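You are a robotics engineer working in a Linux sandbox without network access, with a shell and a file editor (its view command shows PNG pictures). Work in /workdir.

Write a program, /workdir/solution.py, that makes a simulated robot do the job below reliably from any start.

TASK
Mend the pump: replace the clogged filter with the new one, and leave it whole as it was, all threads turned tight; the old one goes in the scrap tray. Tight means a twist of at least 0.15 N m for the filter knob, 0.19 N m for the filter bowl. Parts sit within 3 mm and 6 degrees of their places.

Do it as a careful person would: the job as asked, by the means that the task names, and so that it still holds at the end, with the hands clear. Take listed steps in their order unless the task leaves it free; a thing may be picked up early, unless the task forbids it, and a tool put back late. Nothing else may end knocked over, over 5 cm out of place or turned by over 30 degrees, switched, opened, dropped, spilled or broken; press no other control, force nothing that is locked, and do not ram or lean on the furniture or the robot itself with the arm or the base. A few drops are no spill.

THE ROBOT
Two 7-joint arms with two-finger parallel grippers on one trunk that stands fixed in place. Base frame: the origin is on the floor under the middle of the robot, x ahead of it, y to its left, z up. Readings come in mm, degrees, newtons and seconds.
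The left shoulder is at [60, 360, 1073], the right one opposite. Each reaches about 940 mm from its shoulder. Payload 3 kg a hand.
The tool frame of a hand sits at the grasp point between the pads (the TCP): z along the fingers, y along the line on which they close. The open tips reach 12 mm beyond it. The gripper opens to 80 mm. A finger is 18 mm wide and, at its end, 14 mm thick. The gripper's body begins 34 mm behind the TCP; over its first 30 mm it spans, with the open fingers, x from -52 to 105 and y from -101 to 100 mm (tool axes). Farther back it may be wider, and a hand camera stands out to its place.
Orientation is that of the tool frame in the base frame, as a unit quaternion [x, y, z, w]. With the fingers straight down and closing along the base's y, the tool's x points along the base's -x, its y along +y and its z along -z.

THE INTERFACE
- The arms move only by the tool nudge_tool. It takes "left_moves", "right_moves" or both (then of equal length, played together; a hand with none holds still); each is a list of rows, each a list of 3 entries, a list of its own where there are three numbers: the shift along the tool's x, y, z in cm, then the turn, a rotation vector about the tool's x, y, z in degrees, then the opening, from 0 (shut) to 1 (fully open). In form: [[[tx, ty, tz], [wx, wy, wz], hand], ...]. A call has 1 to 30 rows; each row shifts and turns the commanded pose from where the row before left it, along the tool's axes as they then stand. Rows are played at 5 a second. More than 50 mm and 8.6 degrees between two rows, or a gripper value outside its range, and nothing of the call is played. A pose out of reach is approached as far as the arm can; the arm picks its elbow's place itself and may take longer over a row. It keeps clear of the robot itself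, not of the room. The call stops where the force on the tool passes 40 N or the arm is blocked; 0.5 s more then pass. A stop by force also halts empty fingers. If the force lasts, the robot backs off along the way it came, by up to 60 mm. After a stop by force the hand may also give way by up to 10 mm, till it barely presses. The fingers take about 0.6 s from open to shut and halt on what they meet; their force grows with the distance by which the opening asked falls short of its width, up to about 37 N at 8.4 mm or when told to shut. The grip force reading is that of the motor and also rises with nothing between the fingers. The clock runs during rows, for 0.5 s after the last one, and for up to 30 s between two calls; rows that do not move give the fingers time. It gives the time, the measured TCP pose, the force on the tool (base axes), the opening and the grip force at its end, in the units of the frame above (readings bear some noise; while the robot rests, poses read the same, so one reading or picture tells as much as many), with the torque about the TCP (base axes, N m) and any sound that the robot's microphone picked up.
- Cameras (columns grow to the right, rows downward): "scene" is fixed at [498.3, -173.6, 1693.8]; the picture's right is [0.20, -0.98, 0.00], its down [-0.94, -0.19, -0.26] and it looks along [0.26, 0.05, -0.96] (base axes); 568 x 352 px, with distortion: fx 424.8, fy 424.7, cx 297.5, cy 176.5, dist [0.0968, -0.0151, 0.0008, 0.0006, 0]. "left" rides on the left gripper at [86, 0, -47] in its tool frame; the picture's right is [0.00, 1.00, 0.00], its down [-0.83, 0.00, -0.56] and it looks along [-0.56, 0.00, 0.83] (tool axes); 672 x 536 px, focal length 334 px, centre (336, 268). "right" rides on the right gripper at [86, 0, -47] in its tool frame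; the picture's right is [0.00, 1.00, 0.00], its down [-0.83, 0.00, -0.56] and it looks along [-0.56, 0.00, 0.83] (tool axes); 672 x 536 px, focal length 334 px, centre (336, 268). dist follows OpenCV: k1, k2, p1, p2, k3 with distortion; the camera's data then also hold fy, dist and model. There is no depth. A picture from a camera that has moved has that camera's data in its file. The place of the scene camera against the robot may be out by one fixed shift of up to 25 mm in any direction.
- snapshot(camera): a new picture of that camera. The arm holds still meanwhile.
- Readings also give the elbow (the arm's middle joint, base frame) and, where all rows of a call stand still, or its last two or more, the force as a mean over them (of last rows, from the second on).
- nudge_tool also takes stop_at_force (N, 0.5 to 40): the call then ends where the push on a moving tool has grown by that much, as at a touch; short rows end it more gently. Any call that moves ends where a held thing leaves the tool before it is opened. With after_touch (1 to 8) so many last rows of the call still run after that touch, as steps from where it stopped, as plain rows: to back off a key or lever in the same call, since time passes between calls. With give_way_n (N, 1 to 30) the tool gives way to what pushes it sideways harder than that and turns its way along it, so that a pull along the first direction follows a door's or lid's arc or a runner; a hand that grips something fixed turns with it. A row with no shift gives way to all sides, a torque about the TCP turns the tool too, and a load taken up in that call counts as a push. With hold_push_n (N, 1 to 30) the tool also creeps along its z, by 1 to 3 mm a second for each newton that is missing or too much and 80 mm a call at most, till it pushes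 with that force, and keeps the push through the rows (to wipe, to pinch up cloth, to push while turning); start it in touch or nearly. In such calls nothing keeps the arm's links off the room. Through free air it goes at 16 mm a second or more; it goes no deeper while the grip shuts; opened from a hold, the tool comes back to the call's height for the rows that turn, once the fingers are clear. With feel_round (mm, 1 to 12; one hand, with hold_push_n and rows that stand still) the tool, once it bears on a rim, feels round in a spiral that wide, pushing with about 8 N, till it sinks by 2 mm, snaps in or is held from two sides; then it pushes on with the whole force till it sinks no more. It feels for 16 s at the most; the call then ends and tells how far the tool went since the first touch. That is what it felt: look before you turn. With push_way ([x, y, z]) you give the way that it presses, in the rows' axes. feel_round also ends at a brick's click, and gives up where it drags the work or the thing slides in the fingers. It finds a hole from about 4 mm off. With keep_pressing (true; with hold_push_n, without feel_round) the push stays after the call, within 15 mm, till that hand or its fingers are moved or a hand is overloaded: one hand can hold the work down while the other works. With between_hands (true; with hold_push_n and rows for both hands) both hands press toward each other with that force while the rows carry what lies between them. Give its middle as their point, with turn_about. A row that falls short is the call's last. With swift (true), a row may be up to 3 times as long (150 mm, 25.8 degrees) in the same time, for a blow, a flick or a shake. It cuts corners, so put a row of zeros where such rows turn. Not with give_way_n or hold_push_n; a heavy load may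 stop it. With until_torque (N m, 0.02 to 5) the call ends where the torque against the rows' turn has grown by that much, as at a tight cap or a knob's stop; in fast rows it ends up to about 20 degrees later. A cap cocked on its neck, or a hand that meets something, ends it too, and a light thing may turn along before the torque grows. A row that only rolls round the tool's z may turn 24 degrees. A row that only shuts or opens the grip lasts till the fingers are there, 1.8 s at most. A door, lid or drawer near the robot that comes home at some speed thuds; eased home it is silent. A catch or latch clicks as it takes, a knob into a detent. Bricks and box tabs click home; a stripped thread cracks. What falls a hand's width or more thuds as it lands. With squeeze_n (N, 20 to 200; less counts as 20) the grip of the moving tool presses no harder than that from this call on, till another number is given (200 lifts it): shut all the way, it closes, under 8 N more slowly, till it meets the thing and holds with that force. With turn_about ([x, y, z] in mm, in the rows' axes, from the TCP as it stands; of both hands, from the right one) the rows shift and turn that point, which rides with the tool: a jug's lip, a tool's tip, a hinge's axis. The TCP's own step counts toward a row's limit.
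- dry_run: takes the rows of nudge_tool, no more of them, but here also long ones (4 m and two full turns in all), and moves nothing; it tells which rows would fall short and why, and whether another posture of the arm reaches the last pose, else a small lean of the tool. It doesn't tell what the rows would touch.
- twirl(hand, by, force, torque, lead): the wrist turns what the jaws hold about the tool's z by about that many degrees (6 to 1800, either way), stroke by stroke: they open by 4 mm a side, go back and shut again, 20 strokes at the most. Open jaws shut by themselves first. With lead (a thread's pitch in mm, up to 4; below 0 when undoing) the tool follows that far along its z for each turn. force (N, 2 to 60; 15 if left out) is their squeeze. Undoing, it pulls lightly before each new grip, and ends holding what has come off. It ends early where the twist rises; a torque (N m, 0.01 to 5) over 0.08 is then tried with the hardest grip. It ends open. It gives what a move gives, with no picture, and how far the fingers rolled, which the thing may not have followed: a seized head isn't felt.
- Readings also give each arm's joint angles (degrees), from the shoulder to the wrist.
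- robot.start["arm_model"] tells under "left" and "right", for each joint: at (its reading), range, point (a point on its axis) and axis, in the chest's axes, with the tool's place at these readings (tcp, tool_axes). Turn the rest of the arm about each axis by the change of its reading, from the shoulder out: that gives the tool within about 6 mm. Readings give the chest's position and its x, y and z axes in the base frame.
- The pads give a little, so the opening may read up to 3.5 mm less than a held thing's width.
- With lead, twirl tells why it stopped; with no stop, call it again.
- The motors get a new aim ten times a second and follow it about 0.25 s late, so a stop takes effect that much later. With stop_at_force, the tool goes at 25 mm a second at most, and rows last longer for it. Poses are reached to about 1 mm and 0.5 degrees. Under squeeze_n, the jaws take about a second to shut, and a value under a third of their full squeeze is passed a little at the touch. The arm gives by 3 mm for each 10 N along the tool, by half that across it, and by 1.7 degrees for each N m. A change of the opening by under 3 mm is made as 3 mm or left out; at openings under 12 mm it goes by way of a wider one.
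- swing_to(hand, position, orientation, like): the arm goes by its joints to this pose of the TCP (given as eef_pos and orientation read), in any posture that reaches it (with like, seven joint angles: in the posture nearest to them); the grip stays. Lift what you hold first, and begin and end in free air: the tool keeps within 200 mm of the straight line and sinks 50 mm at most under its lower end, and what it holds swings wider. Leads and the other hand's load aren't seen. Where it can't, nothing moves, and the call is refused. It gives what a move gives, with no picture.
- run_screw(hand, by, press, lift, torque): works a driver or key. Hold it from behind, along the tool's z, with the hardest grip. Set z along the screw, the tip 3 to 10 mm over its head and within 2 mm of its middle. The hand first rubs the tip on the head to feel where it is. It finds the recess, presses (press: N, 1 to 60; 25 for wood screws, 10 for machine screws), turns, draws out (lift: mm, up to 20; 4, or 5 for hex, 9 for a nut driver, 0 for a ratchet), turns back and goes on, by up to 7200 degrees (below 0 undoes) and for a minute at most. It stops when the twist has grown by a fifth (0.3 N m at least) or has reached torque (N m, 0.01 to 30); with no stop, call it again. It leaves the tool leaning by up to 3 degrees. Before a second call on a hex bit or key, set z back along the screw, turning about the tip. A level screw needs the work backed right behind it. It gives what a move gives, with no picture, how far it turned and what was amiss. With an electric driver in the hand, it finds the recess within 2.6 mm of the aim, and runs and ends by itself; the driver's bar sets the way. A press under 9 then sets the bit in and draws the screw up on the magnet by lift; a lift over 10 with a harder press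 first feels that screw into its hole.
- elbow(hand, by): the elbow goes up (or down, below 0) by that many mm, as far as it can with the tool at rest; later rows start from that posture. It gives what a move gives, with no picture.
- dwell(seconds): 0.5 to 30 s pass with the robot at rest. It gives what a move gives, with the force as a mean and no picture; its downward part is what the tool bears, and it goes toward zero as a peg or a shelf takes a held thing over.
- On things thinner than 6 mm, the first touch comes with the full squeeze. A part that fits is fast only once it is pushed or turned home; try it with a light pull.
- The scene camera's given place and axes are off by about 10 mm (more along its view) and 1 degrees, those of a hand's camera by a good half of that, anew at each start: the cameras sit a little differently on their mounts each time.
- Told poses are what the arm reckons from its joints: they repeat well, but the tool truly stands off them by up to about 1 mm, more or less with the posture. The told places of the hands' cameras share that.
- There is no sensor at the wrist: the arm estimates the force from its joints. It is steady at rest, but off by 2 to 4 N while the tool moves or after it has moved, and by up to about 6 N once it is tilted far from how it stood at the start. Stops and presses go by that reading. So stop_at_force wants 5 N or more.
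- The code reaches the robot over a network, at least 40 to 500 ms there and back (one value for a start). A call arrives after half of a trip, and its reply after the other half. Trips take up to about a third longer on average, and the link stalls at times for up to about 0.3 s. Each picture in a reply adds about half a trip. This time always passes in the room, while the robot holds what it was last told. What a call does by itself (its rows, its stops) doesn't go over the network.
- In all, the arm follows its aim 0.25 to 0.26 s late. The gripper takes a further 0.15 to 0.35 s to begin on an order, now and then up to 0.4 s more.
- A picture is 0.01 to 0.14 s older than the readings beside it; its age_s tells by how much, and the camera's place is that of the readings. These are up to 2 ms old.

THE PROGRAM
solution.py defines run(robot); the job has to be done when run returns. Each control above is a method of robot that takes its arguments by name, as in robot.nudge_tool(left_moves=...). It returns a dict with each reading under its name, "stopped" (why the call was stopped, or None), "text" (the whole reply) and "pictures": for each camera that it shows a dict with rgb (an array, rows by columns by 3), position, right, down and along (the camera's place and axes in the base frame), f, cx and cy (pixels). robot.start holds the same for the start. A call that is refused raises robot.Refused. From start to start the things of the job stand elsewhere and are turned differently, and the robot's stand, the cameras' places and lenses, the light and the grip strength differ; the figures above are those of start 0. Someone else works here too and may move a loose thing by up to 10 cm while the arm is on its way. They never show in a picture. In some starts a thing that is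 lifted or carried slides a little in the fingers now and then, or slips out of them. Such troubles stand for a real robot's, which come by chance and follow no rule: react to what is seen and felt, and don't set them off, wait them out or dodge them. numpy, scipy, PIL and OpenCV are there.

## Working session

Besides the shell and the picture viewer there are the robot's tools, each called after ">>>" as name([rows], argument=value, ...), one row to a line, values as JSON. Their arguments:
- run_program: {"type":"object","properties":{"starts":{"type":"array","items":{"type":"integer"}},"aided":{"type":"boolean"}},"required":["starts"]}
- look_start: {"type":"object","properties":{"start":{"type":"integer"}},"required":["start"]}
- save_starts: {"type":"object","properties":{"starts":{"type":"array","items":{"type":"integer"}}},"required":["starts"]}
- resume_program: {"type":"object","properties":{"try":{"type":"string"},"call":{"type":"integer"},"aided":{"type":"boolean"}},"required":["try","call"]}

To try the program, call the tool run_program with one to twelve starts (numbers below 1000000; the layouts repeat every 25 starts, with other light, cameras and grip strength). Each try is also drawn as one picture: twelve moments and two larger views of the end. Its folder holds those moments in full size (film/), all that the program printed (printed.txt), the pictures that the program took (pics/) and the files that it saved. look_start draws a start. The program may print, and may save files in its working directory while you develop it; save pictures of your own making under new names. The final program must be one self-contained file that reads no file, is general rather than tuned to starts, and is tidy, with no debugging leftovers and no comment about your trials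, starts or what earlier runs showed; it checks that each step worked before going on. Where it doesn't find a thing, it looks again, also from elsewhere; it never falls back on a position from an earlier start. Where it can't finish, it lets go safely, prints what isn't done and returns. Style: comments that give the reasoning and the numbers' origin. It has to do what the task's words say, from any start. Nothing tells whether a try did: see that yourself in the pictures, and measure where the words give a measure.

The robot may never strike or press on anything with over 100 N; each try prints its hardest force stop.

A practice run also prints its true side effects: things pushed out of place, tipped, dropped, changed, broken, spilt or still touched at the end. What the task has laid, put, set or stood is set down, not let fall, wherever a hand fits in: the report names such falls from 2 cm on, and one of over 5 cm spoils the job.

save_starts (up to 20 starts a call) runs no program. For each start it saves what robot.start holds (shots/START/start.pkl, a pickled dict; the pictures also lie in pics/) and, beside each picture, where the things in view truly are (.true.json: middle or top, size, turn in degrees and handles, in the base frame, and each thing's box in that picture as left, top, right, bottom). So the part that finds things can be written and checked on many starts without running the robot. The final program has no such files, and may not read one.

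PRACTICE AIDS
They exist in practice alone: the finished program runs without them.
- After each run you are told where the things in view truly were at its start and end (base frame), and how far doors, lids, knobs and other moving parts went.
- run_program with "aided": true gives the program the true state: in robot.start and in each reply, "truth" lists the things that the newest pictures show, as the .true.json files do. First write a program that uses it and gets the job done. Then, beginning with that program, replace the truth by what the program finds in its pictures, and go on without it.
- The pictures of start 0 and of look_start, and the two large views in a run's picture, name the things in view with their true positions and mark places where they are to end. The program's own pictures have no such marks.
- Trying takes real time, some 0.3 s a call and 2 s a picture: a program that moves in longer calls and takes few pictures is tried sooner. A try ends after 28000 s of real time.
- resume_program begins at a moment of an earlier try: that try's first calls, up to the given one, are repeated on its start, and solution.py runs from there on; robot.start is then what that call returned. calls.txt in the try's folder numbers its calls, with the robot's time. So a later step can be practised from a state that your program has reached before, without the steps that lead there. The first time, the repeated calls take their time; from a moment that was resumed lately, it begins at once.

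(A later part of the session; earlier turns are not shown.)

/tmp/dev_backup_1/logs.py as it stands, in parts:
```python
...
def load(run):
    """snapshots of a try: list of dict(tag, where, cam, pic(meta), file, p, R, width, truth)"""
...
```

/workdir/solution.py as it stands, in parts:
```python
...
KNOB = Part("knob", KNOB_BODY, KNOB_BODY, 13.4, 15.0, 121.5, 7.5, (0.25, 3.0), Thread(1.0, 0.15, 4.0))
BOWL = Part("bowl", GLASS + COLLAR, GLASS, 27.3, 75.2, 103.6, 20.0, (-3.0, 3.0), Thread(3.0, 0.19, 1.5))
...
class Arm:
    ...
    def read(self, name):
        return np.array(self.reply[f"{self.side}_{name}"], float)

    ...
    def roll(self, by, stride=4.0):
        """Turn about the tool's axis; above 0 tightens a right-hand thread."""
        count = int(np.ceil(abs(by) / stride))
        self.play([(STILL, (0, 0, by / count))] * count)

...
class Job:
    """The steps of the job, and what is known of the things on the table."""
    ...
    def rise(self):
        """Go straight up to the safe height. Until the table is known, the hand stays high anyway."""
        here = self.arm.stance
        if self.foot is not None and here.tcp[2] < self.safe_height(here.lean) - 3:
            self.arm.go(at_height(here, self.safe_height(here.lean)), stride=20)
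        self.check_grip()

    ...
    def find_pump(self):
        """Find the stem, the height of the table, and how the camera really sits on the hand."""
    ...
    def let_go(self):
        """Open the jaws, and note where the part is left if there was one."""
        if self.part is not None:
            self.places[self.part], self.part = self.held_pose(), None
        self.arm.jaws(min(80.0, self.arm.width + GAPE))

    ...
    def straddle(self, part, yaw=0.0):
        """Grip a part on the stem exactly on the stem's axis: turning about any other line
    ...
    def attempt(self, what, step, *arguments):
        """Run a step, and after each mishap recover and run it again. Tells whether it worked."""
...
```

>>> run_program(starts=[100,201,302,403,504,605,706,807,908,1009,1110,1211], aided=false)

```text
start 100: the program ran to its end; ended at 869 s after 296 calls; force stops 0; side effects: none; picture: runs/054_start100/film.png
truly, at the start (base frame, mm): vacuum therapy pump middle [723.0, -131.0, 802.0], turned -118.0 degrees; filter middle [770.0, -367.0, 764.0], turned -110.0 degrees; filter knob middle [706.0, -163.0, 861.0], turned -118.0 degrees; filter bowl middle [706.0, -163.0, 844.0], turned -118.0 degrees; clogged filter middle [706.0, -163.0, 834.0], turned -118.0 degrees; scrap top [759.0, 73.0, 744.0], turned -87.0 degrees; scrap tray middle [759.0, 73.0, 754.0], turned -87.0 degrees
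truly, at the end (base frame, mm): vacuum therapy pump middle [722.0, -132.0, 802.0], turned -119.0 degrees; filter middle [706.0, -163.0, 834.0], turned -110.0 degrees; filter knob middle [705.0, -163.0, 861.0], turned 134.0 degrees; filter bowl middle [705.0, -163.0, 844.0], turned 149.0 degrees; clogged filter middle [726.0, 74.0, 764.0], turned -84.0 degrees; scrap top [759.0, 73.0, 744.0], turned -87.0 degrees; spares tray middle [832.0, -357.0, 746.0], turned -110.0 degrees; scrap tray middle [759.0, 73.0, 754.0], turned -87.0 degrees
The knob took a twist of 0.49 N m.
The bowl took a twist of 0.60 N m.
Done: the filter is changed, and knob and bowl are tight.

start 201: the program ran to its end; ended at 937 s after 319 calls; force stops 0; side effects: none; picture: runs/054_start201/film.png
truly, at the start (base frame, mm): vacuum therapy pump middle [720.0, -186.0, 802.0], turned -106.0 degrees; filter middle [816.0, -446.0, 764.0], turned -103.0 degrees; filter knob middle [710.0, -221.0, 861.0], turned -106.0 degrees; filter bowl middle [710.0, -221.0, 844.0], turned -106.0 degrees; clogged filter middle [710.0, -221.0, 834.0], turned -106.0 degrees; scrap top [842.0, 23.0, 744.0], turned -89.0 degrees
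truly, at the end (base frame, mm): vacuum therapy pump middle [720.0, -187.0, 802.0], turned -106.0 degrees; filter middle [710.0, -222.0, 834.0], turned -104.0 degrees; filter knob middle [710.0, -221.0, 861.0], turned 140.0 degrees; filter bowl middle [710.0, -221.0, 844.0], turned -104.0 degrees; clogged filter middle [830.0, 26.0, 764.0], turned -79.0 degrees; scrap top [842.0, 23.0, 744.0], turned -89.0 degrees
The knob took a twist of 0.56 N m.
The bowl took a twist of 0.97 N m.
Done: the filter is changed, and knob and bowl are tight.

start 302: the program ran to its end; ended at 859 s after 299 calls; force stops 0; side effects: none; picture: runs/054_start302/film.png
truly, at the start (base frame, mm): vacuum therapy pump middle [684.0, -138.0, 802.0], turned -91.0 degrees; filter middle [728.0, -395.0, 764.0], turned -94.0 degrees; filter knob middle [684.0, -174.0, 861.0], turned -91.0 degrees; filter bowl middle [684.0, -174.0, 844.0], turned -91.0 degrees; clogged filter middle [684.0, -174.0, 834.0], turned -91.0 degrees; scrap top [813.0, 55.0, 744.0], turned -93.0 degrees
truly, at the end (base frame, mm): vacuum therapy pump middle [684.0, -139.0, 802.0], turned -91.0 degrees; filter middle [684.0, -175.0, 834.0], turned -95.0 degrees; filter knob middle [683.0, -175.0, 861.0], turned -114.0 degrees; filter bowl middle [683.0, -175.0, 844.0], turned 89.0 degrees; clogged filter middle [782.0, 56.0, 764.0], turned -62.0 degrees; scrap top [813.0, 55.0, 744.0], turned -93.0 degrees; spares tray middle [785.0, -369.0, 746.0], turned -94.0 degrees
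The knob took a twist of 0.43 N m.
The bowl took a twist of 0.76 N m.
Done: the filter is changed, and knob and bowl are tight.

start 403: the program ran to its end; ended at 884 s after 363 calls; force stops 0; side effects: none; picture: runs/054_start403/film.png
truly, at the start (base frame, mm): vacuum therapy pump middle [832.0, -135.0, 802.0], turned -78.0 degrees; filter middle [773.0, -394.0, 764.0], turned -88.0 degrees; filter knob middle [840.0, -170.0, 861.0], turned -78.0 degrees; filter bowl middle [840.0, -170.0, 844.0], turned -78.0 degrees; clogged filter middle [840.0, -170.0, 834.0], turned -78.0 degrees; scrap top [773.0, 108.0, 744.0], turned -112.0 degrees; scrap tray middle [773.0, 108.0, 754.0], turned -112.0 degrees; spares tray middle [827.0, -362.0, 746.0], turned -88.0 degrees
truly, at the end (base frame, mm): vacuum therapy pump middle [831.0, -136.0, 802.0], turned -80.0 degrees; filter middle [837.0, -171.0, 834.0], turned -86.0 degrees; filter knob middle [837.0, -171.0, 861.0], turned 153.0 degrees; filter bowl middle [837.0, -171.0, 844.0], turned 99.0 degrees; clogged filter middle [778.0, 106.0, 764.0], turned -76.0 degrees; scrap top [773.0, 108.0, 744.0], turned -112.0 degrees; spares tray middle [827.0, -362.0, 746.0], turned -88.0 degrees
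The knob took a twist of 0.52 N m.
The bowl took a twist of 0.95 N m.
Done: the filter is changed, and knob and bowl are tight.

start 504: the program ran to its end; ended at 917 s after 327 calls; force stops 0; side effects: none; picture: runs/054_start504/film.png
truly, at the start (base frame, mm): vacuum therapy pump middle [709.0, -143.0, 802.0], turned -88.0 degrees; filter middle [733.0, -374.0, 764.0], turned -112.0 degrees; filter knob middle [711.0, -179.0, 861.0], turned -88.0 degrees; filter bowl middle [711.0, -179.0, 844.0], turned -88.0 degrees; clogged filter middle [711.0, -179.0, 834.0], turned -88.0 degrees; scrap top [808.0, 108.0, 744.0], turned -109.0 degrees
truly, at the end (base frame, mm): vacuum therapy pump middle [709.0, -147.0, 802.0], turned -87.0 degrees; filter middle [712.0, -183.0, 834.0], turned -111.0 degrees; filter knob middle [712.0, -183.0, 861.0], turned 174.0 degrees; filter bowl middle [712.0, -183.0, 844.0], turned -37.0 degrees; clogged filter middle [797.0, 94.0, 764.0], turned -55.0 degrees; scrap top [808.0, 108.0, 744.0], turned -109.0 degrees; spares tray middle [796.0, -366.0, 746.0], turned -112.0 degrees
The knob took a twist of 0.48 N m.
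The bowl took a twist of 0.60 N m.
Done: the filter is changed, and knob and bowl are tight.

start 605: the program ran to its end; ended at 888 s after 321 calls; force stops 0; side effects: none; picture: runs/054_start605/film.png
truly, at the start (base frame, mm): vacuum therapy pump middle [773.0, -149.0, 802.0], turned -93.0 degrees; filter middle [763.0, -397.0, 764.0], turned -109.0 degrees; filter knob middle [771.0, -184.0, 861.0], turned -93.0 degrees; filter bowl middle [771.0, -184.0, 844.0], turned -93.0 degrees; clogged filter middle [771.0, -184.0, 834.0], turned -93.0 degrees; scrap top [830.0, 86.0, 744.0], turned -107.0 degrees
truly, at the end (base frame, mm): vacuum therapy pump middle [772.0, -149.0, 802.0], turned -94.0 degrees; filter middle [771.0, -185.0, 834.0], turned -109.0 degrees; filter knob middle [770.0, -185.0, 861.0], turned 126.0 degrees; filter bowl middle [770.0, -185.0, 844.0], turned 84.0 degrees; clogged filter middle [803.0, 88.0, 764.0], turned -62.0 degrees; scrap top [830.0, 86.0, 744.0], turned -107.0 degrees; spares tray middle [825.0, -386.0, 746.0], turned -109.0 degrees
The knob took a twist of 0.46 N m.
The bowl took a twist of 0.93 N m.
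Done: the filter is changed, and knob and bowl are tight.

start 706: the program ran to its end; ended at 886 s after 308 calls; force stops 0; side effects: none; picture: runs/054_start706/film.png
truly, at the start (base frame, mm): vacuum therapy pump middle [693.0, -138.0, 802.0], turned -37.0 degrees; filter middle [731.0, -383.0, 764.0], turned -87.0 degrees; filter knob middle [722.0, -160.0, 861.0], turned -37.0 degrees; filter bowl middle [722.0, -160.0, 844.0], turned -37.0 degrees; clogged filter middle [722.0, -160.0, 834.0], turned -37.0 degrees; scrap top [776.0, 65.0, 744.0], turned -66.0 degrees; scrap tray middle [776.0, 65.0, 754.0], turned -66.0 degrees
truly, at the end (base frame, mm): vacuum therapy pump middle [694.0, -139.0, 802.0], turned -37.0 degrees; filter middle [723.0, -160.0, 834.0], turned -87.0 degrees; filter knob middle [722.0, -160.0, 861.0], turned -142.0 degrees; filter bowl middle [722.0, -160.0, 844.0], turned -39.0 degrees; clogged filter middle [743.0, 50.0, 764.0], turned -35.0 degrees; scrap top [776.0, 65.0, 744.0], turned -66.0 degrees; spares tray middle [784.0, -350.0, 746.0], turned -87.0 degrees; scrap tray middle [776.0, 65.0, 754.0], turned -66.0 degrees
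The knob took a twist of 0.48 N m.
The bowl took a twist of 0.84 N m.
Done: the filter is changed, and knob and bowl are tight.

start 807: the program ran to its end; ended at 978 s after 316 calls; force stops 0; side effects: none; picture: runs/054_start807/film.png
truly, at the start (base frame, mm): vacuum therapy pump middle [739.0, -127.0, 802.0], turned -38.0 degrees; filter middle [737.0, -385.0, 764.0], turned -115.0 degrees; filter knob middle [767.0, -149.0, 861.0], turned -38.0 degrees; filter bowl middle [767.0, -149.0, 844.0], turned -38.0 degrees; clogged filter middle [767.0, -149.0, 834.0], turned -38.0 degrees; scrap top [785.0, 83.0, 744.0], turned -95.0 degrees; scrap tray middle [785.0, 83.0, 754.0], turned -95.0 degrees
truly, at the end (base frame, mm): vacuum therapy pump middle [739.0, -128.0, 802.0], turned -39.0 degrees; filter middle [767.0, -151.0, 834.0], turned -116.0 degrees; filter knob middle [767.0, -150.0, 861.0], turned -150.0 degrees; filter bowl middle [767.0, -150.0, 844.0], turned 140.0 degrees; clogged filter middle [770.0, 84.0, 764.0], turned -4.0 degrees; scrap top [785.0, 83.0, 744.0], turned -95.0 degrees; spares tray middle [799.0, -381.0, 746.0], turned -115.0 degrees
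The knob took a twist of 0.46 N m.
The bowl took a twist of 0.92 N m.
Done: the filter is changed, and knob and bowl are tight.

start 908: the program ran to its end; ended at 903 s after 313 calls; force stops 0; side effects: none; picture: runs/054_start908/film.png
truly, at the start (base frame, mm): vacuum therapy pump middle [744.0, -143.0, 802.0], turned -98.0 degrees; filter middle [769.0, -422.0, 764.0], turned -64.0 degrees; filter knob middle [740.0, -178.0, 861.0], turned -98.0 degrees; filter bowl middle [740.0, -178.0, 844.0], turned -98.0 degrees; clogged filter middle [740.0, -178.0, 834.0], turned -98.0 degrees; scrap top [796.0, 51.0, 744.0], turned -82.0 degrees; spares tray middle [806.0, -372.0, 746.0], turned -64.0 degrees
truly, at the end (base frame, mm): vacuum therapy pump middle [744.0, -144.0, 802.0], turned -98.0 degrees; filter middle [739.0, -179.0, 834.0], turned -65.0 degrees; filter knob middle [739.0, -179.0, 861.0], turned 169.0 degrees; filter bowl middle [739.0, -179.0, 844.0], turned -19.0 degrees; clogged filter middle [782.0, 54.0, 764.0], turned -70.0 degrees; scrap top [796.0, 51.0, 744.0], turned -82.0 degrees; spares tray middle [806.0, -372.0, 746.0], turned -64.0 degrees; scrap tray middle [796.0, 51.0, 754.0], turned -82.0 degrees
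Trying to screw the knob on tight: it slipped out of the fingers.
The knob took a twist of 0.44 N m.
The bowl took a twist of 0.68 N m.
Done: the filter is changed, and knob and bowl are tight.

start 1009: the program ran to its end; ended at 1069 s after 362 calls; force stops 0; side effects: none; picture: runs/054_start1009/film.png
truly, at the start (base frame, mm): vacuum therapy pump middle [735.0, -146.0, 802.0], turned -80.0 degrees; filter middle [747.0, -383.0, 764.0], turned -107.0 degrees; filter knob middle [741.0, -182.0, 861.0], turned -80.0 degrees; filter bowl middle [741.0, -182.0, 844.0], turned -80.0 degrees; clogged filter middle [741.0, -182.0, 834.0], turned -80.0 degrees; scrap top [828.0, 104.0, 744.0], turned -69.0 degrees
truly, at the end (base frame, mm): vacuum therapy pump middle [735.0, -147.0, 802.0], turned -80.0 degrees; filter middle [741.0, -183.0, 834.0], turned -109.0 degrees; filter knob middle [741.0, -182.0, 861.0], turned 173.0 degrees; filter bowl middle [741.0, -182.0, 844.0], turned 167.0 degrees; clogged filter middle [800.0, 89.0, 764.0], turned -50.0 degrees; scrap top [828.0, 104.0, 744.0], turned -69.0 degrees; spares tray middle [808.0, -370.0, 746.0], turned -107.0 degrees
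Trying to take the bowl off: it slipped out of the fingers.
Trying to take the bowl off: it slipped out of the fingers.
The knob took a twist of 0.61 N m.
The bowl took a twist of 1.02 N m.
Done: the filter is changed, and knob and bowl are tight.

start 1110: the program ran to its end; ended at 882 s after 294 calls; force stops 0; side effects: none; picture: runs/054_start1110/film.png
truly, at the start (base frame, mm): vacuum therapy pump middle [736.0, -223.0, 802.0], turned -113.0 degrees; filter middle [738.0, -507.0, 764.0], turned -94.0 degrees; filter knob middle [722.0, -256.0, 861.0], turned -113.0 degrees; filter bowl middle [722.0, -256.0, 844.0], turned -113.0 degrees; clogged filter middle [722.0, -256.0, 834.0], turned -113.0 degrees; scrap top [744.0, 9.0, 744.0], turned -103.0 degrees; scrap tray middle [744.0, 9.0, 754.0], turned -103.0 degrees
truly, at the end (base frame, mm): vacuum therapy pump middle [735.0, -223.0, 802.0], turned -113.0 degrees; filter middle [721.0, -257.0, 834.0], turned -95.0 degrees; filter knob middle [721.0, -256.0, 861.0], turned 126.0 degrees; filter bowl middle [721.0, -256.0, 844.0], turned 65.0 degrees; clogged filter middle [742.0, 8.0, 764.0], turned -114.0 degrees; scrap top [744.0, 9.0, 744.0], turned -103.0 degrees; scrap tray middle [744.0, 9.0, 754.0], turned -103.0 degrees
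The knob took a twist of 0.50 N m.
The bowl took a twist of 0.76 N m.
Done: the filter is changed, and knob and bowl are tight.

start 1211: the program ran to its end; ended at 862 s after 291 calls; force stops 0; side effects: none; picture: runs/054_start1211/film.png
truly, at the start (base frame, mm): vacuum therapy pump middle [660.0, -167.0, 802.0], turned -90.0 degrees; filter middle [765.0, -386.0, 764.0], turned -95.0 degrees; filter knob middle [660.0, -203.0, 861.0], turned -90.0 degrees; filter bowl middle [660.0, -203.0, 844.0], turned -90.0 degrees; clogged filter middle [660.0, -203.0, 834.0], turned -90.0 degrees; scrap top [831.0, 42.0, 744.0], turned -68.0 degrees; scrap tray middle [831.0, 42.0, 754.0], turned -68.0 degrees
truly, at the end (base frame, mm): vacuum therapy pump middle [659.0, -168.0, 802.0], turned -91.0 degrees; filter middle [659.0, -204.0, 834.0], turned -115.0 degrees; filter knob middle [658.0, -204.0, 861.0], turned -165.0 degrees; filter bowl middle [658.0, -204.0, 844.0], turned 88.0 degrees; clogged filter middle [800.0, 28.0, 764.0], turned -62.0 degrees; scrap top [831.0, 42.0, 744.0], turned -68.0 degrees; spares tray middle [823.0, -361.0, 746.0], turned -95.0 degrees
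The knob took a twist of 0.43 N m.
The bowl took a twist of 1.10 N m.
Done: the filter is changed, and knob and bowl are tight.
```

View /workdir/runs/054_start1009/film.png

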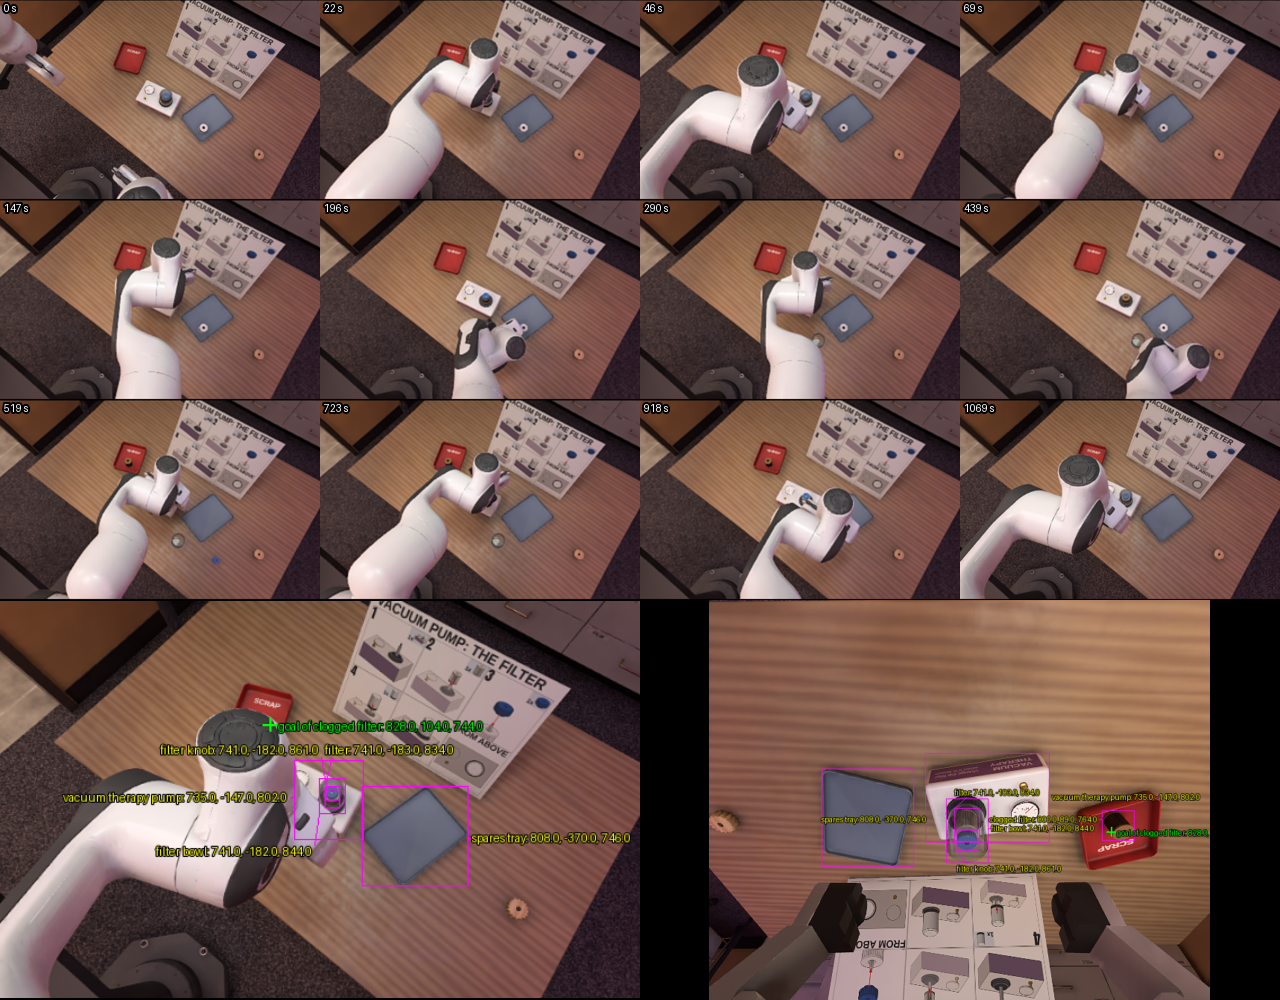

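```bash
cd /workdir; cp solution.py dev/final_v1.py; cat dev/x_break.py | head -40; tail -2 runs/054_start302/calls.txt runs/054_start100/calls.txt
```

```text
def run(robot):
    arm = Arm(robot, "right")
    w = float(arm.read("width")); arm.opening = w
    print("start", arm.tcp, w, arm.stance.yaw)
    def series(tag, by, n):
        out = []
        for _ in range(n):
            arm.roll(by); out.append(arm.read("torque")[2])
        print(tag, by, np.round(out, 2).tolist(), "yaw", round(arm.stance.yaw, 1), "w", arm.read("width"))
    series("free", 2.5, 6); series("free", -2.5, 12); series("free", 2.5, 6)
    arm.jaws(0); print("shut", arm.read("torque")[2], arm.read("wrist_force"))
    series("undo", -2.5, 24)
    series("redo", 2.5, 34)
    series("undo", -2.5, 24)
tail: option used in invalid context -- 2
```

```bash
cd /workdir; tail -n 1 runs/054_start302/calls.txt; tail -n 1 runs/054_start100/calls.txt; cat dev/final_v1.py > solution.py; cat >> solution.py <<'E'


def run(robot):
    job = Job(robot); a = job.arm
    job.find_pump()
    for part, step, n in ((BOWL, 1.0, 16), (KNOB, 2.5, 24)):
        job.straddle(part)
        zero, out = a.read("torque")[2], []
        for _ in range(n):
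            a.roll(-step); out.append(round(float(zero - a.read("torque")[2]), 2))
        job.let_go()
        print(part.name, "undoing, step", step, out, "unloaded after", round(float(zero - a.read("torque")[2]), 2))
        job.rise()
        if part is BOWL:
            job.attempt("bowl", job.take_off, BOWL)
E
```

```text
299 859.2 s nudge_tool
296 868.6 s nudge_tool
```

>>> resume_program(try="054_start302", call=299)

```text
start 302: the program ran to its end; ended at 1037 s after 102 calls; force stops 0; side effects: none; picture: runs/055_start302/film.png
truly, at the start (base frame, mm): vacuum therapy pump middle [684.0, -138.0, 802.0], turned -91.0 degrees; filter middle [728.0, -395.0, 764.0], turned -94.0 degrees; filter knob middle [684.0, -174.0, 861.0], turned -91.0 degrees; filter bowl middle [684.0, -174.0, 844.0], turned -91.0 degrees; clogged filter middle [684.0, -174.0, 834.0], turned -91.0 degrees; scrap top [813.0, 55.0, 744.0], turned -93.0 degrees
truly, at the end (base frame, mm): vacuum therapy pump middle [684.0, -139.0, 802.0], turned -91.0 degrees; filter middle [683.0, -175.0, 834.0], turned -95.0 degrees; filter knob middle [683.0, -175.0, 862.0], turned -52.0 degrees; filter bowl middle [672.0, -501.0, 777.0], turned -76.0 degrees; clogged filter middle [782.0, 56.0, 764.0], turned -62.0 degrees; scrap top [813.0, 55.0, 744.0], turned -93.0 degrees; spares tray middle [785.0, -369.0, 746.0], turned -94.0 degrees; scrap tray middle [813.0, 55.0, 754.0], turned -93.0 degrees; leaflet middle [1086.0, -130.0, 873.0], turned -81.0 degrees
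bowl undoing, step 1.0 [0.35, 0.34, 0.34, 0.43, 0.39, 0.43, 0.42, 0.42, 0.37, 0.38, 0.33, 0.36, 0.32, 0.37, 0.37, 0.38] unloaded after 0.17
knob undoing, step 2.5 [0.24, 0.21, 0.14, 0.27, 0.15, 0.23, 0.03, 0.08, -0.06, -0.05, -0.08, 0.03, 0.01, -0.03, 0.07, 0.09, 0.04, -0.03, -0.04, -0.06, 0.02, -0.01, -0.01, 0.0] unloaded after 0.01
```

>>> resume_program(try="054_start100", call=296)

```text
start 100: the program ran to its end; ended at 1084 s after 109 calls; force stops 0; side effects: none; picture: runs/056_start100/film.png
truly, at the start (base frame, mm): vacuum therapy pump middle [723.0, -131.0, 802.0], turned -118.0 degrees; filter middle [770.0, -367.0, 764.0], turned -110.0 degrees; filter knob middle [706.0, -163.0, 861.0], turned -118.0 degrees; filter bowl middle [706.0, -163.0, 844.0], turned -118.0 degrees; clogged filter middle [706.0, -163.0, 834.0], turned -118.0 degrees; scrap top [759.0, 73.0, 744.0], turned -87.0 degrees; scrap tray middle [759.0, 73.0, 754.0], turned -87.0 degrees
truly, at the end (base frame, mm): vacuum therapy pump middle [722.0, -131.0, 802.0], turned -119.0 degrees; filter middle [705.0, -162.0, 834.0], turned -109.0 degrees; filter knob middle [705.0, -163.0, 862.0], turned -165.0 degrees; filter bowl middle [671.0, -320.0, 777.0], turned -102.0 degrees; clogged filter middle [726.0, 74.0, 764.0], turned -84.0 degrees; scrap top [759.0, 73.0, 744.0], turned -87.0 degrees; spares tray middle [832.0, -357.0, 746.0], turned -110.0 degrees; scrap tray middle [759.0, 73.0, 754.0], turned -87.0 degrees; leaflet middle [1069.0, -177.0, 873.0], turned -90.0 degrees
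bowl undoing, step 1.0 [0.29, 0.43, 0.32, 0.37, 0.38, 0.29, 0.35, 0.2, 0.35, 0.38, 0.21, 0.11, 0.29, 0.34, 0.29, 0.2] unloaded after -0.12
knob undoing, step 2.5 [0.14, 0.09, 0.21, 0.23, 0.05, 0.13, 0.02, -0.04, 0.02, -0.12, -0.19, -0.1, 0.07, -0.04, 0.03, -0.2, -0.16, -0.14, -0.06, 0.09, -0.21, -0.16, -0.11, -0.02] unloaded after 0.01
```

```bash
cd /workdir; grep -l -E "undo|redo" runs/*/printed.txt; for f in $(grep -l -E "^undo|^redo" runs/*/printed.txt); do echo "== $f"; cut -c1-330 $f; done; cat dev/x_curve.py
```

```text
runs/019_start0/printed.txt
runs/020_start0/printed.txt
runs/024_start24/printed.txt
runs/028_start24/printed.txt
runs/029_start24/printed.txt
runs/055_start302/printed.txt
runs/056_start100/printed.txt
== runs/019_start0/printed.txt
start [ 705.6 -164.8  868.2] 45.1 90.64831354697067
free 2.5 [-0.03, 0.01, 0.03, 0.03, 0.02, 0.03] yaw 75.8 w 45.1
free -2.5 [-0.03, -0.02, 0.0, -0.03, 0.0, 0.02, 0.0, 0.0, -0.01, 0.01, -0.05, 0.01] yaw 105.6 w 45.1
free 2.5 [0.0, -0.05, -0.02, 0.07, -0.04, 0.02] yaw 90.6 w 45.1
shut -0.02 [-1.2 -1.4  0.2]
undo -2.5 [-0.22, -0.38, -0.21, -0.23, -0.29, -0.21, -0.24, -0.23, -0.2, -0.19, -0.14, -0.16, -0.09, -0.07, -0.19, -0.09, -0.09, -0.09, 0.01, 0.04, 0.06, 0.02, -0.01, -0.06] yaw 150.5 w 25.9
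redo 2.5 [-0.03, -0.02, 0.01, 0.03, 0.05, 0.06, 0.13, 0.14, 0.08, 0.13, 0.12, 0.1, 0.06, 0.21, 0.11, 0.12, 0.23, 0.22, 0.3, 0.35, 0.37, 0.44, 0.42, 0.35, 0.55, 0.44, 0.5, 0.57, 0.53, 0.41, 0.43, 0.32, 0.29, 0.28] yaw 66.4 w 26.9
undo -2.5 [-0.28, -0.14, -0.28, -0.22, -0.12, -0.01, -0.2, -0.42, -0.48, -0.37, -0.42, -0.49, -0.42, -0.31, -0.31, -0.25, -0.31, -0.21, -0.17, -0.09, -0.1, -0.01, -0.05, 0.05] yaw 125.7 w 26.2
== runs/020_start0/printed.txt
start [ 704.8 -166.3  862.9] 72.8 114.33674937749439
free 2.5 [0.02, 0.02, 0.0, 0.05, 0.06, 0.05] yaw 98.8 w 72.8
free -2.5 [0.05, -0.03, -0.03, -0.03, -0.08, 0.0, -0.03, -0.01, -0.02, -0.02, -0.01, -0.02] yaw 128.6 w 72.8
free 2.5 [-0.09, -0.16, -0.15, -0.17, -0.09, -0.05] yaw 113.7 w 72.8
shut 0.02 [-4.5 -4.1  3. ]
undo -2.5 [-0.36, -0.26, -0.28, -0.19, -0.2, -0.16, -0.15, -0.04, -0.02, 0.04, 0.06, -0.01, -0.06, -0.15, -0.12, 0.01, 0.01, -0.01, -0.03, -0.01, -0.06, -0.07, -0.09, -0.11] yaw 173.5 w 54.9
redo 2.5 [0.01, 0.01, 0.01, 0.04, 0.08, 0.05, 0.05, 0.02, -0.07, -0.05, -0.06, -0.06, -0.02, -0.01, 0.05, 0.05, 0.04, 0.08, 0.14, 0.16, 0.18, 0.26, 0.27, 0.33, 0.32, 0.4, 0.83, 0.83, 0.95, 1.01, 0.6, 0.54, 0.56, 0.78] yaw 90.1 w 54.9
undo -2.5 [-0.38, -0.42, -0.44, -0.4, -0.33, -0.34, -0.23, -0.19, -0.14, -0.12, -0.06, -0.04, -0.08, -0.05, 0.01, -0.01, -0.03, -0.05, 0.08, 0.09, 0.06, 0.08, 0.11, 0.04] yaw 148.7 w 54.9
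== runs/024_start24/printed.txt
undo -3 [-0.12, -0.77, -0.73, -0.96, -1.06, -0.87, -0.99, -0.89, -0.66, -0.96] [-0.1, 0.6, 1.1, 0.2, 0.8, 0.8, 0.5, 0.2, -0.1, 0.3] yaw 28.6 w 54.2 [ 792.8 -167.9  870.3]
     vacuum therapy pump [796.0, -132.0, 802.0] -94.0 0
     filter bowl [793.0, -168.0, 850.0] -7.0 0
undo -3 [-0.71, -0.88, -0.81, -0.82, -1.03, -1.16, -1.09, -1.09, -1.15, -1.16] [1.5, 1.2, 0.8, 0.8, 0.7, 0.5, 0.0, 1.3, -0.1, -0.2] yaw 58.7 w 54.2 [ 792.9 -168.1  870.4]
     vacuum therapy pump [777.0, -136.0, 802.0] -65.0 0
     filter bowl [793.0, -168.0, 850.0] 22.0 0
undo -3 [-1.07, -1.25, -1.07, -1.01, -1.2, -1.15, -1.01, -1.04, -0.77, -0.74] [-0.4, 1.0, 0.7, 1.6, 0.5, 0.5, 0.4, -0.6, 0.7, 0.1] yaw 88.7 w 54.5 [ 792.  -167.4  870.3]
     vacuum therapy pump [763.0, -147.0, 802.0] -36.0 0
     filter bowl [792.0, -168.0, 850.0] 50.0 0
undo -3 [-0.77, -0.81, -0.66, -0.86, -0.73, -0.65, -0.91, -0.79, -0.68, -0.57] [0.9, 1.1, 1.6, 0.3, 0.2, 0.0, 1.6, 0.1, 0.0, -0.2] yaw 119.2 w 54.5 [ 792.  -168.   870.1]
     vacuum therapy pump [757.0, -165.0, 802.0] -6.0 0
     filter bowl [792.0, -169.0, 850.0] 80.0 0
feel True [ 792.1 -168.1  870. ]
== runs/028_start24/printed.txt
free -3 -15 -13 -19 -14 -24 -15 | yaw 138.3
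free 3 -12 -15 -11 -16 -17 -17 -8 -23 -17 -12 -10 -13 -6 -7 -13 -11 -9 -18 -20 -15 -13 -12 -9 -23 | yaw 66.1
free -3 -24 -14 -19 -10 -8 -13 -20 -5 -12 -12 -12 -15 -22 -23 -22 -14 -10 -11 -11 -10 -11 -8 -7 -17 | yaw 138.2
free 3 -8 -2 -7 -19 -19 -6 | yaw 120.2
start 259
undo -3 -23 -15(264) -18 -22(271) -19 -17(276) -15 -8(283) -17 -20(289) -21 -12(295) -8 -16(301) | yaw 162.2
do 3 -16 -22(295) -25 -19(289) -10 -18(283) -14 -16(277) -15 -14(271) -16 -19(266) -15 -9(260) -5 -5(257) -13 -17(257) -2 -9(254) 4 18(249) 18 30(244) 21 37(239) 46 45(234) 30 18(234) | yaw 73.2
undo -3 -19 -14(234) -46 -67(234) -64 -69(239) -66 -60(245) -53 -47(252) -39 -46(258) -33 -18(264) -19 -7(270) -22 -25(276) -29 -26(282) | yaw 132.4
== runs/029_start24/printed.txt
free -2.5 -7 -8 -11 -19 -18 -17 | yaw 135.0
free 2.5 -21 -15 -15 -19 -21 -18 -2 -2 2 5 9 9 | yaw 105.2
free -2.5 5 1 -7 -10 -15 -15 | yaw 119.9
start 32
undo -2.5 -36 -27(37) -25 -28(42) -25 -20(47) -20 -20(52) -21 -21(56) -21 -28(62) -28 -33(67) | yaw 154.9
do 2.5 -30 -27(62) -26 -25(57) -29 -21(52) -30 -23(47) -19 -17(42) -19 -15(37) -10 -16(32) -13 -10(27) -3 0(22) 15 66(20) | yaw 106.4
undo -2.5 -51 -56(23) -56 -54(28) -45 -41(33) -47 -41(38) -40 -33(43) -31 -27(48) -24 -21(53) -23 -28(58) -22 -19(63) -14 -16(68) | yaw 155.0
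def body(job, robot):
    arm = job.arm; name = "filter " + job.part.name; r = job.part.radius
    def yaw():
        rep = robot.snapshot(camera="right"); T = {t["name"]: t for t in rep["truth"]}
        return int((T[name]["yaw"] - T["vacuum therapy pump"]["yaw"]) % 360)
    def series(tag, by, n, look=0, stop=9):
        out = []
        for k in range(n):
            arm.roll(by); tz = arm.read("torque")[2]; out.append("%d" % round(100 * tz) + ("(%d)" % yaw() if look and k % look == look - 1 or tz > stop else ""))
            if tz > stop: break
        print(tag, by, " ".join(out), "| yaw", round(arm.stance.yaw, 1))
    arm.jaws(2 * r + 18)
    series("free", -2.5, 6); series("free", 2.5, 12); series("free", -2.5, 6)
    arm.jaws(0); print("start", yaw())
    series("undo", -2.5, 14, 2); series("do", 2.5, 30, 2, 0.6); series("undo", -2.5, 20, 2)
```

```bash
cd /workdir; for f in runs/03[3-9]*/printed.txt runs/02[4-9]*/printed.txt runs/03[0-2]*/printed.txt; do echo "== $f"; head -c 900 $f; done | cut -c1-300 | head -90; cp dev/final_v1.py solution.py; md5sum solution.py
```

```text
== runs/033_start22/printed.txt
drop 0/0: (([-0.0, 1.0, 126.0], 0), ([763.0, -120.0], -115.0))
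   after 1s: (([-0.0, 1.0, 126.0], 0), ([763.0, -120.0], -115.0))
drop 3/90: (([-35.0, 21.0, 71.0], 169), ([763.0, -120.0], -115.0))
Trying to place: the pump's stem is not to be seen.
Trying to place: there is no clear way for the hand to get there.
Trying to place: the pump's stem is not to be seen.
Trying to place: there is no clear way for the hand to get there.
Trying to place: the pump's stem is not to be seen.
Trying to place: there is no clear way for the hand to get there.
FAILED
== runs/034_start22/printed.txt
drop 3/90: (([-36.0, 22.0, 71.0], 169), ([763.0, -120.0], -115.0))
   after 68s: (([-0.0, 1.0, 126.0], 0), ([763.0, -120.0], -115.0))
drop 6/180: (([-14.0, -36.0, 71.0], 168), ([763.0, -121.0], -115.0))
   after 66s: (([0.0, 1.0, 126.0], 0), ([763.0, -121.0], -115.0))
drop 10/0: (([22.0, 40.0, 68.0], 180), ([763.0, -121.0], -115.0))
Trying to place: there is no clear way for the hand to get there.
Trying to place: there is no clear way for the hand to get there.
Trying to place: there is no clear way for the hand to get there.
Trying to place: there is no clear way for the hand to get there.
Trying to place: there is no clear way for the hand to get there.
Trying to place: there is no clear way for the hand to get there.
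FAILED
== runs/035_start22/printed.txt
drop 10/0: (([4.0, 74.0, 68.0], 180), ([763.0, -120.0], -115.0))
Trying to place: there is no clear way for the hand to get there.
Trying to place: there is no clear way for the hand to get there.
Trying to place: there is no clear way for the hand to get there.
Trying to place: there is no clear way for the hand to get there.
Trying to place: there is no clear way for the hand to get there.
Trying to place: there is no clear way for the hand to get there.
FAILED
== runs/036_start22/printed.txt
drop 10/0: (([-6.0, 67.0, 68.0], 180), ([763.0, -120.0], -115.0))
Trying to place: there is no clear way for the hand to get there.
Trying to place: there is no clear way for the hand to get there.
Trying to place: there is no clear way for the hand to get there.
Trying to place: there is no clear way for the hand to get there.
Trying to place: there is no clear way for the hand to get there.
Trying to place: there is no clear way for the hand to get there.
FAILED
== runs/037_start22/printed.txt
== runs/038_start22/printed.txt
drop 10/0: (([5.0, 48.0, 74.0], 90), ([763.0, -120.0], -115.0))
Trying to place: there is no clear way for the hand to get there.
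Trying to place: there is no clear way for the hand to get there.
Trying to place: there is no clear way for the hand to get there.
Trying to place: there is no clear way for the hand to get there.
Trying to place: there is no clear way for the hand to get there.
Trying to place: there is no clear way for the hand to get there.
FAILED
== runs/039_start22/printed.txt
drop 10/0: (([19.0, 46.0, 68.0], 180), ([763.0, -120.0], -115.0))
   after 93s: (([0.0, 1.0, 126.0], 0), ([763.0, -120.0], -115.0))
drop 15/90: (None, None)
   after 60s: (([0.0, 1.0, 126.0], 0), ([763.0, -120.0], -115.0))
drop 22/0: (([-15.0, 83.0, 68.0], 0), ([763.0, -120.0], -115.0))
   after 62s: (([0.0, 1.0, 126.0], 0), ([763.0, -120.0], -115.0))
drop 30/0: (([3.0, 59.0, 68.0], 180), ([763.0, -121.0], -115.0))
   after 94s: (([0.0, 1.0, 126.0], 0), ([763.0, -121.0], -115.0))
drop 45/0: (([18.0, 42.0, 68.0], 0), ([763.0, -121.0], -115.0))
   after 63s: (([1.0, -0.0, 126.0], 0), ([763.0, -121.0], -115.0))
drop 80/10: (([18.0, 64.0, 71.0], 27), ([763.0, -121.0], -115.0))
Trying to place: there is no clear way for the hand to get there.
Trying to place: there is no clear way for the hand to get there.
Trying to place: there is no clear way for the hand to get there.
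Trying to place: the== runs/024_start24/printed.txt
undo -3 [-0.12, -0.77, -0.73, -0.96, -1.06, -0.87, -0.99, -0.89, -0.66, -0.96] [-0.1, 0.6, 1.1, 0.2, 0.8, 0.8, 0.5, 0.2, -0.1, 0.3] yaw 28.6 w 54.2 [ 792.8 -167.9  870.3]
     vacuum therapy pump [796.0, -132.0, 802.0] -94.0 0
     filter bowl [793.0, -168.0, 850.0] -7.0 0
undo -3 [-0.71, -0.88, -0.81, -0.82, -1.03, -1.16, -1.09, -1.09, -1.15, -1.16] [1.5, 1.2, 0.8, 0.8, 0.7, 0.5, 0.0, 1.3, -0.1, -0.2] yaw 58.7 w 54.2 [ 792.9 -168.1  870.4]
     vacuum therapy pump [777.0, -136.0, 802.0] -65.0 0
     filter bowl [793.0, -168.0, 850.0] 22.0 0
undo -3 [-1.07, -1.25, -1.07, -1.01, -1.2, -1.15, -1.01, -1.04, -0.77, -0.74] [-0.4, 1.0, 0.7, 1.6, 0.5, 0.5, 0.4, -0.6, 0.7, 0.1] yaw 88.7 w 54.5 [ 792.  -167.4  870.3]
     vacuum therapy pump [763.0, -147.0, 802.0] -36.0 0
     filter bowl [792.0, -168.0, 850.0] 50.0 0
undo -3 [-0.77, -0.81, -0.66, -0.86, -0.73, -0.65, -0.91, -0.79, -0.68, -0.57] == runs/025_start24/printed.txt
pull [(870.3, 0.3), (870.9, -0.9), (873.1, -1.1)]
       [('pump', [806.0, -135.0, 802.0], -112.0, 0), ('bowl', [793.0, -168.0, 852.0], -28.0, 0)]
FREE 0
== runs/026_start24/printed.txt
feel 870.5 [0.2 0.9 1. ] -0.01 0 stopped in row 3 (right hand): the force
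wait 870.5 [0.4 0.4 0.8] -0.03 0 
feel 870.6 [-1.7 -0.2  0.5] 0.02 0 stopped in row 3 (right hand): the force
wait 870.6 [-1.6 -0.2  0.2] 0.0 0 
feel 882.5 [ 0.9  0.3 -0.8] -0.01 0 
       [('pump', [806.0, -135.0, 802.0], -112.0, 0), ('bowl', [793.0, -168.0, 862.0], -29.0, 0)]
down 870.4 [0.3 1.2 0.6] 0.04 0 
on 869.9 [2.  2.5 0. ] -0.22 -60 
6979ff577fc916952058ff384768cac4  solution.py
```

```bash
cd /workdir; cat > /tmp/c.py <<'E'
import pickle,glob,numpy as np,collections
sounds=collections.Counter()
for f in sorted(glob.glob('runs/*/log.pkl')):
    try: log=pickle.load(open(f,'rb'))
    except Exception: continue
    for e in log:
        for k,v in e[2].items():
            if 'sound' in k or 'heard' in k: sounds[str(v)[:50]]+=1
    if not any(x in f for x in ('052_','040_','053_')): continue
    cur=None; yaw=None
    for i,e in enumerate(log):
        tag=e[1].get('_tag',''); rep=e[2]
        T={t['name']:t for t in rep.get('truth') or []}
        if 'tighten' in tag and tag.startswith('visit_stem') and e[0]=='snapshot':
            yaw={n:(T[n]['yaw']-T['vacuum therapy pump']['yaw'])%360 for n in ('filter knob','filter bowl') if n in T}
        if tag.startswith('jaws<take<straddle<tighten'): cur=[rep['right_torque'][2]]; part=None
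        elif tag.startswith('roll<tighten'): cur.append(rep['right_torque'][2]); part=e[1]['_job']['part']; w=rep['right_width']; g=rep['right_grasp_force']
        elif tag.startswith('jaws<let_go<tighten'): after=rep['right_torque'][2]
        elif cur and e[0]=='snapshot' and T:
            n='filter '+part
            print(f[5:-8],part,'grip',round(g),[round(100*x) for x in cur],'after',round(100*after),'turned',round((yaw[n]-(T[n]['yaw']-T['vacuum therapy pump']['yaw'])+180)%360-180),'of',(len(cur)-1)*(4 if part=='knob' else 1.5)); cur=None
print(sounds.most_common(10))
E
python3 /tmp/c.py
```

```text
040_start24 knob grip 33 [-19, 3, 2, -5, -12, -26, 3, 12, 20, 26] after -13 turned 13 of 36
040_start24 bowl grip 33 [-14, 18, 21, 23, 22, 18, 71] after -16 turned 6 of 9.0
040_start4 knob grip 41 [-14, 25, 28, 51] after 14 turned 11 of 12
040_start5 knob grip 29 [-6, 22, 26, 44] after -4 turned 11 of 12
040_start5 bowl grip 29 [-4, 27, 34, 33, 38, 39, 44, 34, 37, 39, 86] after 9 turned 13 of 15.0
052_start17 knob grip 27 [-7, -6, -19, -10, -6, 20, 31, 37, 41] after -5 turned 18 of 32
052_start17 bowl grip 27 [13, 36, 43, 38, 35, 36, 41, 38, 34, 41, 96] after -4 turned 14 of 15.0
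052_start31 knob grip 35 [4, 28, 42, 62] after 10 turned 11 of 12
052_start31 bowl grip 34 [18, 42, 34, 39, 45, 47, 51, 66, 61, 88] after -1 turned 10 of 13.5
052_start38 knob grip 26 [15, 1, 19, 2, 5, 19, 30, 41, 54, 49, 50, 47, 29, 31, 29, 9, 27, -9, -2, 44, 51] after 4 turned 25 of 80
052_start38 bowl grip 26 [-6, 9, 22, 14, 31, 36, 33, 20, 38, 31, 44, 101] after 6 turned 15 of 16.5
052_start4 knob grip 41 [1, 10, 14, 25, 20, 25, 48] after 10 turned 17 of 24
052_start4 bowl grip 41 [-7, 14, 22, 20, 22, 7, 22, 33, 34, 98] after -14 turned 11 of 13.5
052_start45 knob grip 33 [-8, 16, 5, -15, 17, 23, 24, 34, 32, 29, 27, 8, 11, -5, -5, -10, -11, 15, 37] after -2 turned 17 of 72
052_start45 bowl grip 32 [-14, 7, 20, 30, 28, 20, 21, 24, 67] after -12 turned 10 of 12.0
052_start52 knob grip 35 [3, 32, 5, 8, 36, 34, 37, 48] after -6 turned 14 of 28
052_start52 bowl grip 35 [0, 31, 33, 34, 33, 38, 41, 32, 33, 41, 94] after 9 turned 13 of 15.0
053_start22 knob grip 42 [8, 23, 25, 35, 21, 39, 36, 58] after 9 turned 23 of 28
[('thud', 18), ('thud, thud', 1)]
```

```bash
cd /workdir; python3 dev/trace.py runs/052_start4 | grep -n -E "tighten" | head -4 | cut -c1-160; python3 dev/trace.py runs/052_start38 | grep -E "tighten" | head -3 | cut -c1-160; wc -l runs/052_start4/calls.txt; cat > /tmp/x.py <<'E'
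def body(job, robot):
    arm = job.arm
    def yaw():
        rep = robot.snapshot(camera="right"); T = {t["name"]: t for t in rep["truth"]}
        return int((T["filter knob"]["yaw"] - T["vacuum therapy pump"]["yaw"]) % 360), int(T["vacuum therapy pump"]["yaw"])
    def series(tag, by, n, look):
        out = ["%d%s" % (round(100 * arm.read("torque")[2]), yaw())]
        for k in range(n):
            arm.roll(by); tz = arm.read("torque")[2]
            out.append("%d" % round(100 * tz) + (str(yaw()) if k % look == look - 1 else "") + ("!" + str(arm.reply.get("sound")) if "crack" in arm.reply["text"] else ""))
        job.let_go()
        print(tag, by, " ".join(out), "| after", round(100 * arm.read("torque")[2]), yaw())
    job.straddle(KNOB, yaw=120.0)
    series("do", 4, 36, 3)
    job.rise()
    job.straddle(KNOB)
    series("undo", -2.5, 27, 3)
E
```

```text
204:223 nudge go<over<visit_stem<straddle<tighten<put_on t=730 p=[ 710.3 -177.1  939. ] y=120 l=0 w=79.9
205:224 snaps visit_stem<straddle<tighten<put_on foot=[ 709.7 -177.   739.1] P[709,-143,802]y-88 N[710,-178,834] K[710,-179,861] B[651,-481,777] O[797,94,764]
206:225 nudge go<straddle<tighten<put_on t=732 p=[ 709.6 -176.9  887.4] y=120 l=0 w=45.1
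207:226 nudge feel<take<straddle<tighten<put_on t=734 p=[ 709.9 -177.6  867. ] y=120 l=0 w=45.1
222 nudge go<over<visit_stem<straddle<tighten<put_on t=687 p=[ 819.8 -204.2  941.4] y=120 l=0 w=80.0
223 snaps visit_stem<straddle<tighten<put_on foot=[ 819.5 -204.9  740. ] P[842,-177,802]y-129 N[819,-205,834] K[820,-205,861] B[711,-100,777] O[807,65,764]
224 nudge go<straddle<tighten<put_on t=688 p=[ 819.7 -205.5  887.7] y=120 l=0 w=45.0
296 runs/052_start4/calls.txt
```

```bash
cd /workdir; sed -n 221,225p runs/052_start4/calls.txt; python3 dev/res.py 052_start4 223 /tmp/x.py
```

```text
221 724.2 s nudge_tool
222 725.7 s nudge_tool
223 729.7 s nudge_tool
224 730.0 s snapshot
225 732.2 s nudge_tool
built from go<over<visit_stem<straddle<tighten<put_on
```

>>> resume_program(try="052_start4", call=223, aided=true)

```text
start 4: the program ran to its end; ended at 835 s after 104 calls; force stops 0; side effects: none; picture: runs/057_start4/film.png
truly, at the start (base frame, mm): vacuum therapy pump middle [709.0, -143.0, 802.0], turned -88.0 degrees; filter middle [733.0, -374.0, 764.0], turned -112.0 degrees; filter knob middle [711.0, -179.0, 861.0], turned -88.0 degrees; filter bowl middle [711.0, -179.0, 844.0], turned -88.0 degrees; clogged filter middle [711.0, -179.0, 834.0], turned -88.0 degrees; scrap top [808.0, 107.0, 744.0], turned -109.0 degrees; scrap tray middle [808.0, 107.0, 754.0], turned -109.0 degrees
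truly, at the end (base frame, mm): vacuum therapy pump middle [709.0, -143.0, 802.0], turned -88.0 degrees; filter middle [710.0, -178.0, 834.0], turned -114.0 degrees; filter knob middle [710.0, -179.0, 861.0], turned -150.0 degrees; filter bowl middle [651.0, -481.0, 777.0], turned 93.0 degrees; clogged filter middle [797.0, 94.0, 764.0], turned -56.0 degrees; scrap top [808.0, 107.0, 744.0], turned -109.0 degrees; spares tray middle [796.0, -366.0, 746.0], turned -112.0 degrees; scrap tray middle [808.0, 107.0, 754.0], turned -109.0 degrees; leaflet middle [1060.0, -72.0, 873.0], turned -88.0 degrees
do 4 -27(276, -88) 22 8 45(268, -88) 22 33 42(258, -88) 44 53 43(248, -88) 61 29 27(247, -88) 23 13 14(246, -88) 9 0 42(246, -88) 73 20 45(245, -88) 25 12 11(245, -88) -3 -16 27(245, -88) 64 33 19(244, -88) 22 16 1(243, -88) 8 -34 2(243, -88) | after -23 (243, -88)
undo -2.5 -8(243, -88) -26 -22 -5(244, -88) -13 -38 -70(244, -88) -42 -54 -30(251, -88) -48 -48 -28(259, -88) -46 -37 -27(267, -88) -36 -18 -17(275, -88) -19 -10 -20(283, -88) 8 -1 -15(291, -88) -1 -14 -19(298, -88) | after -8 (298, -88)
```

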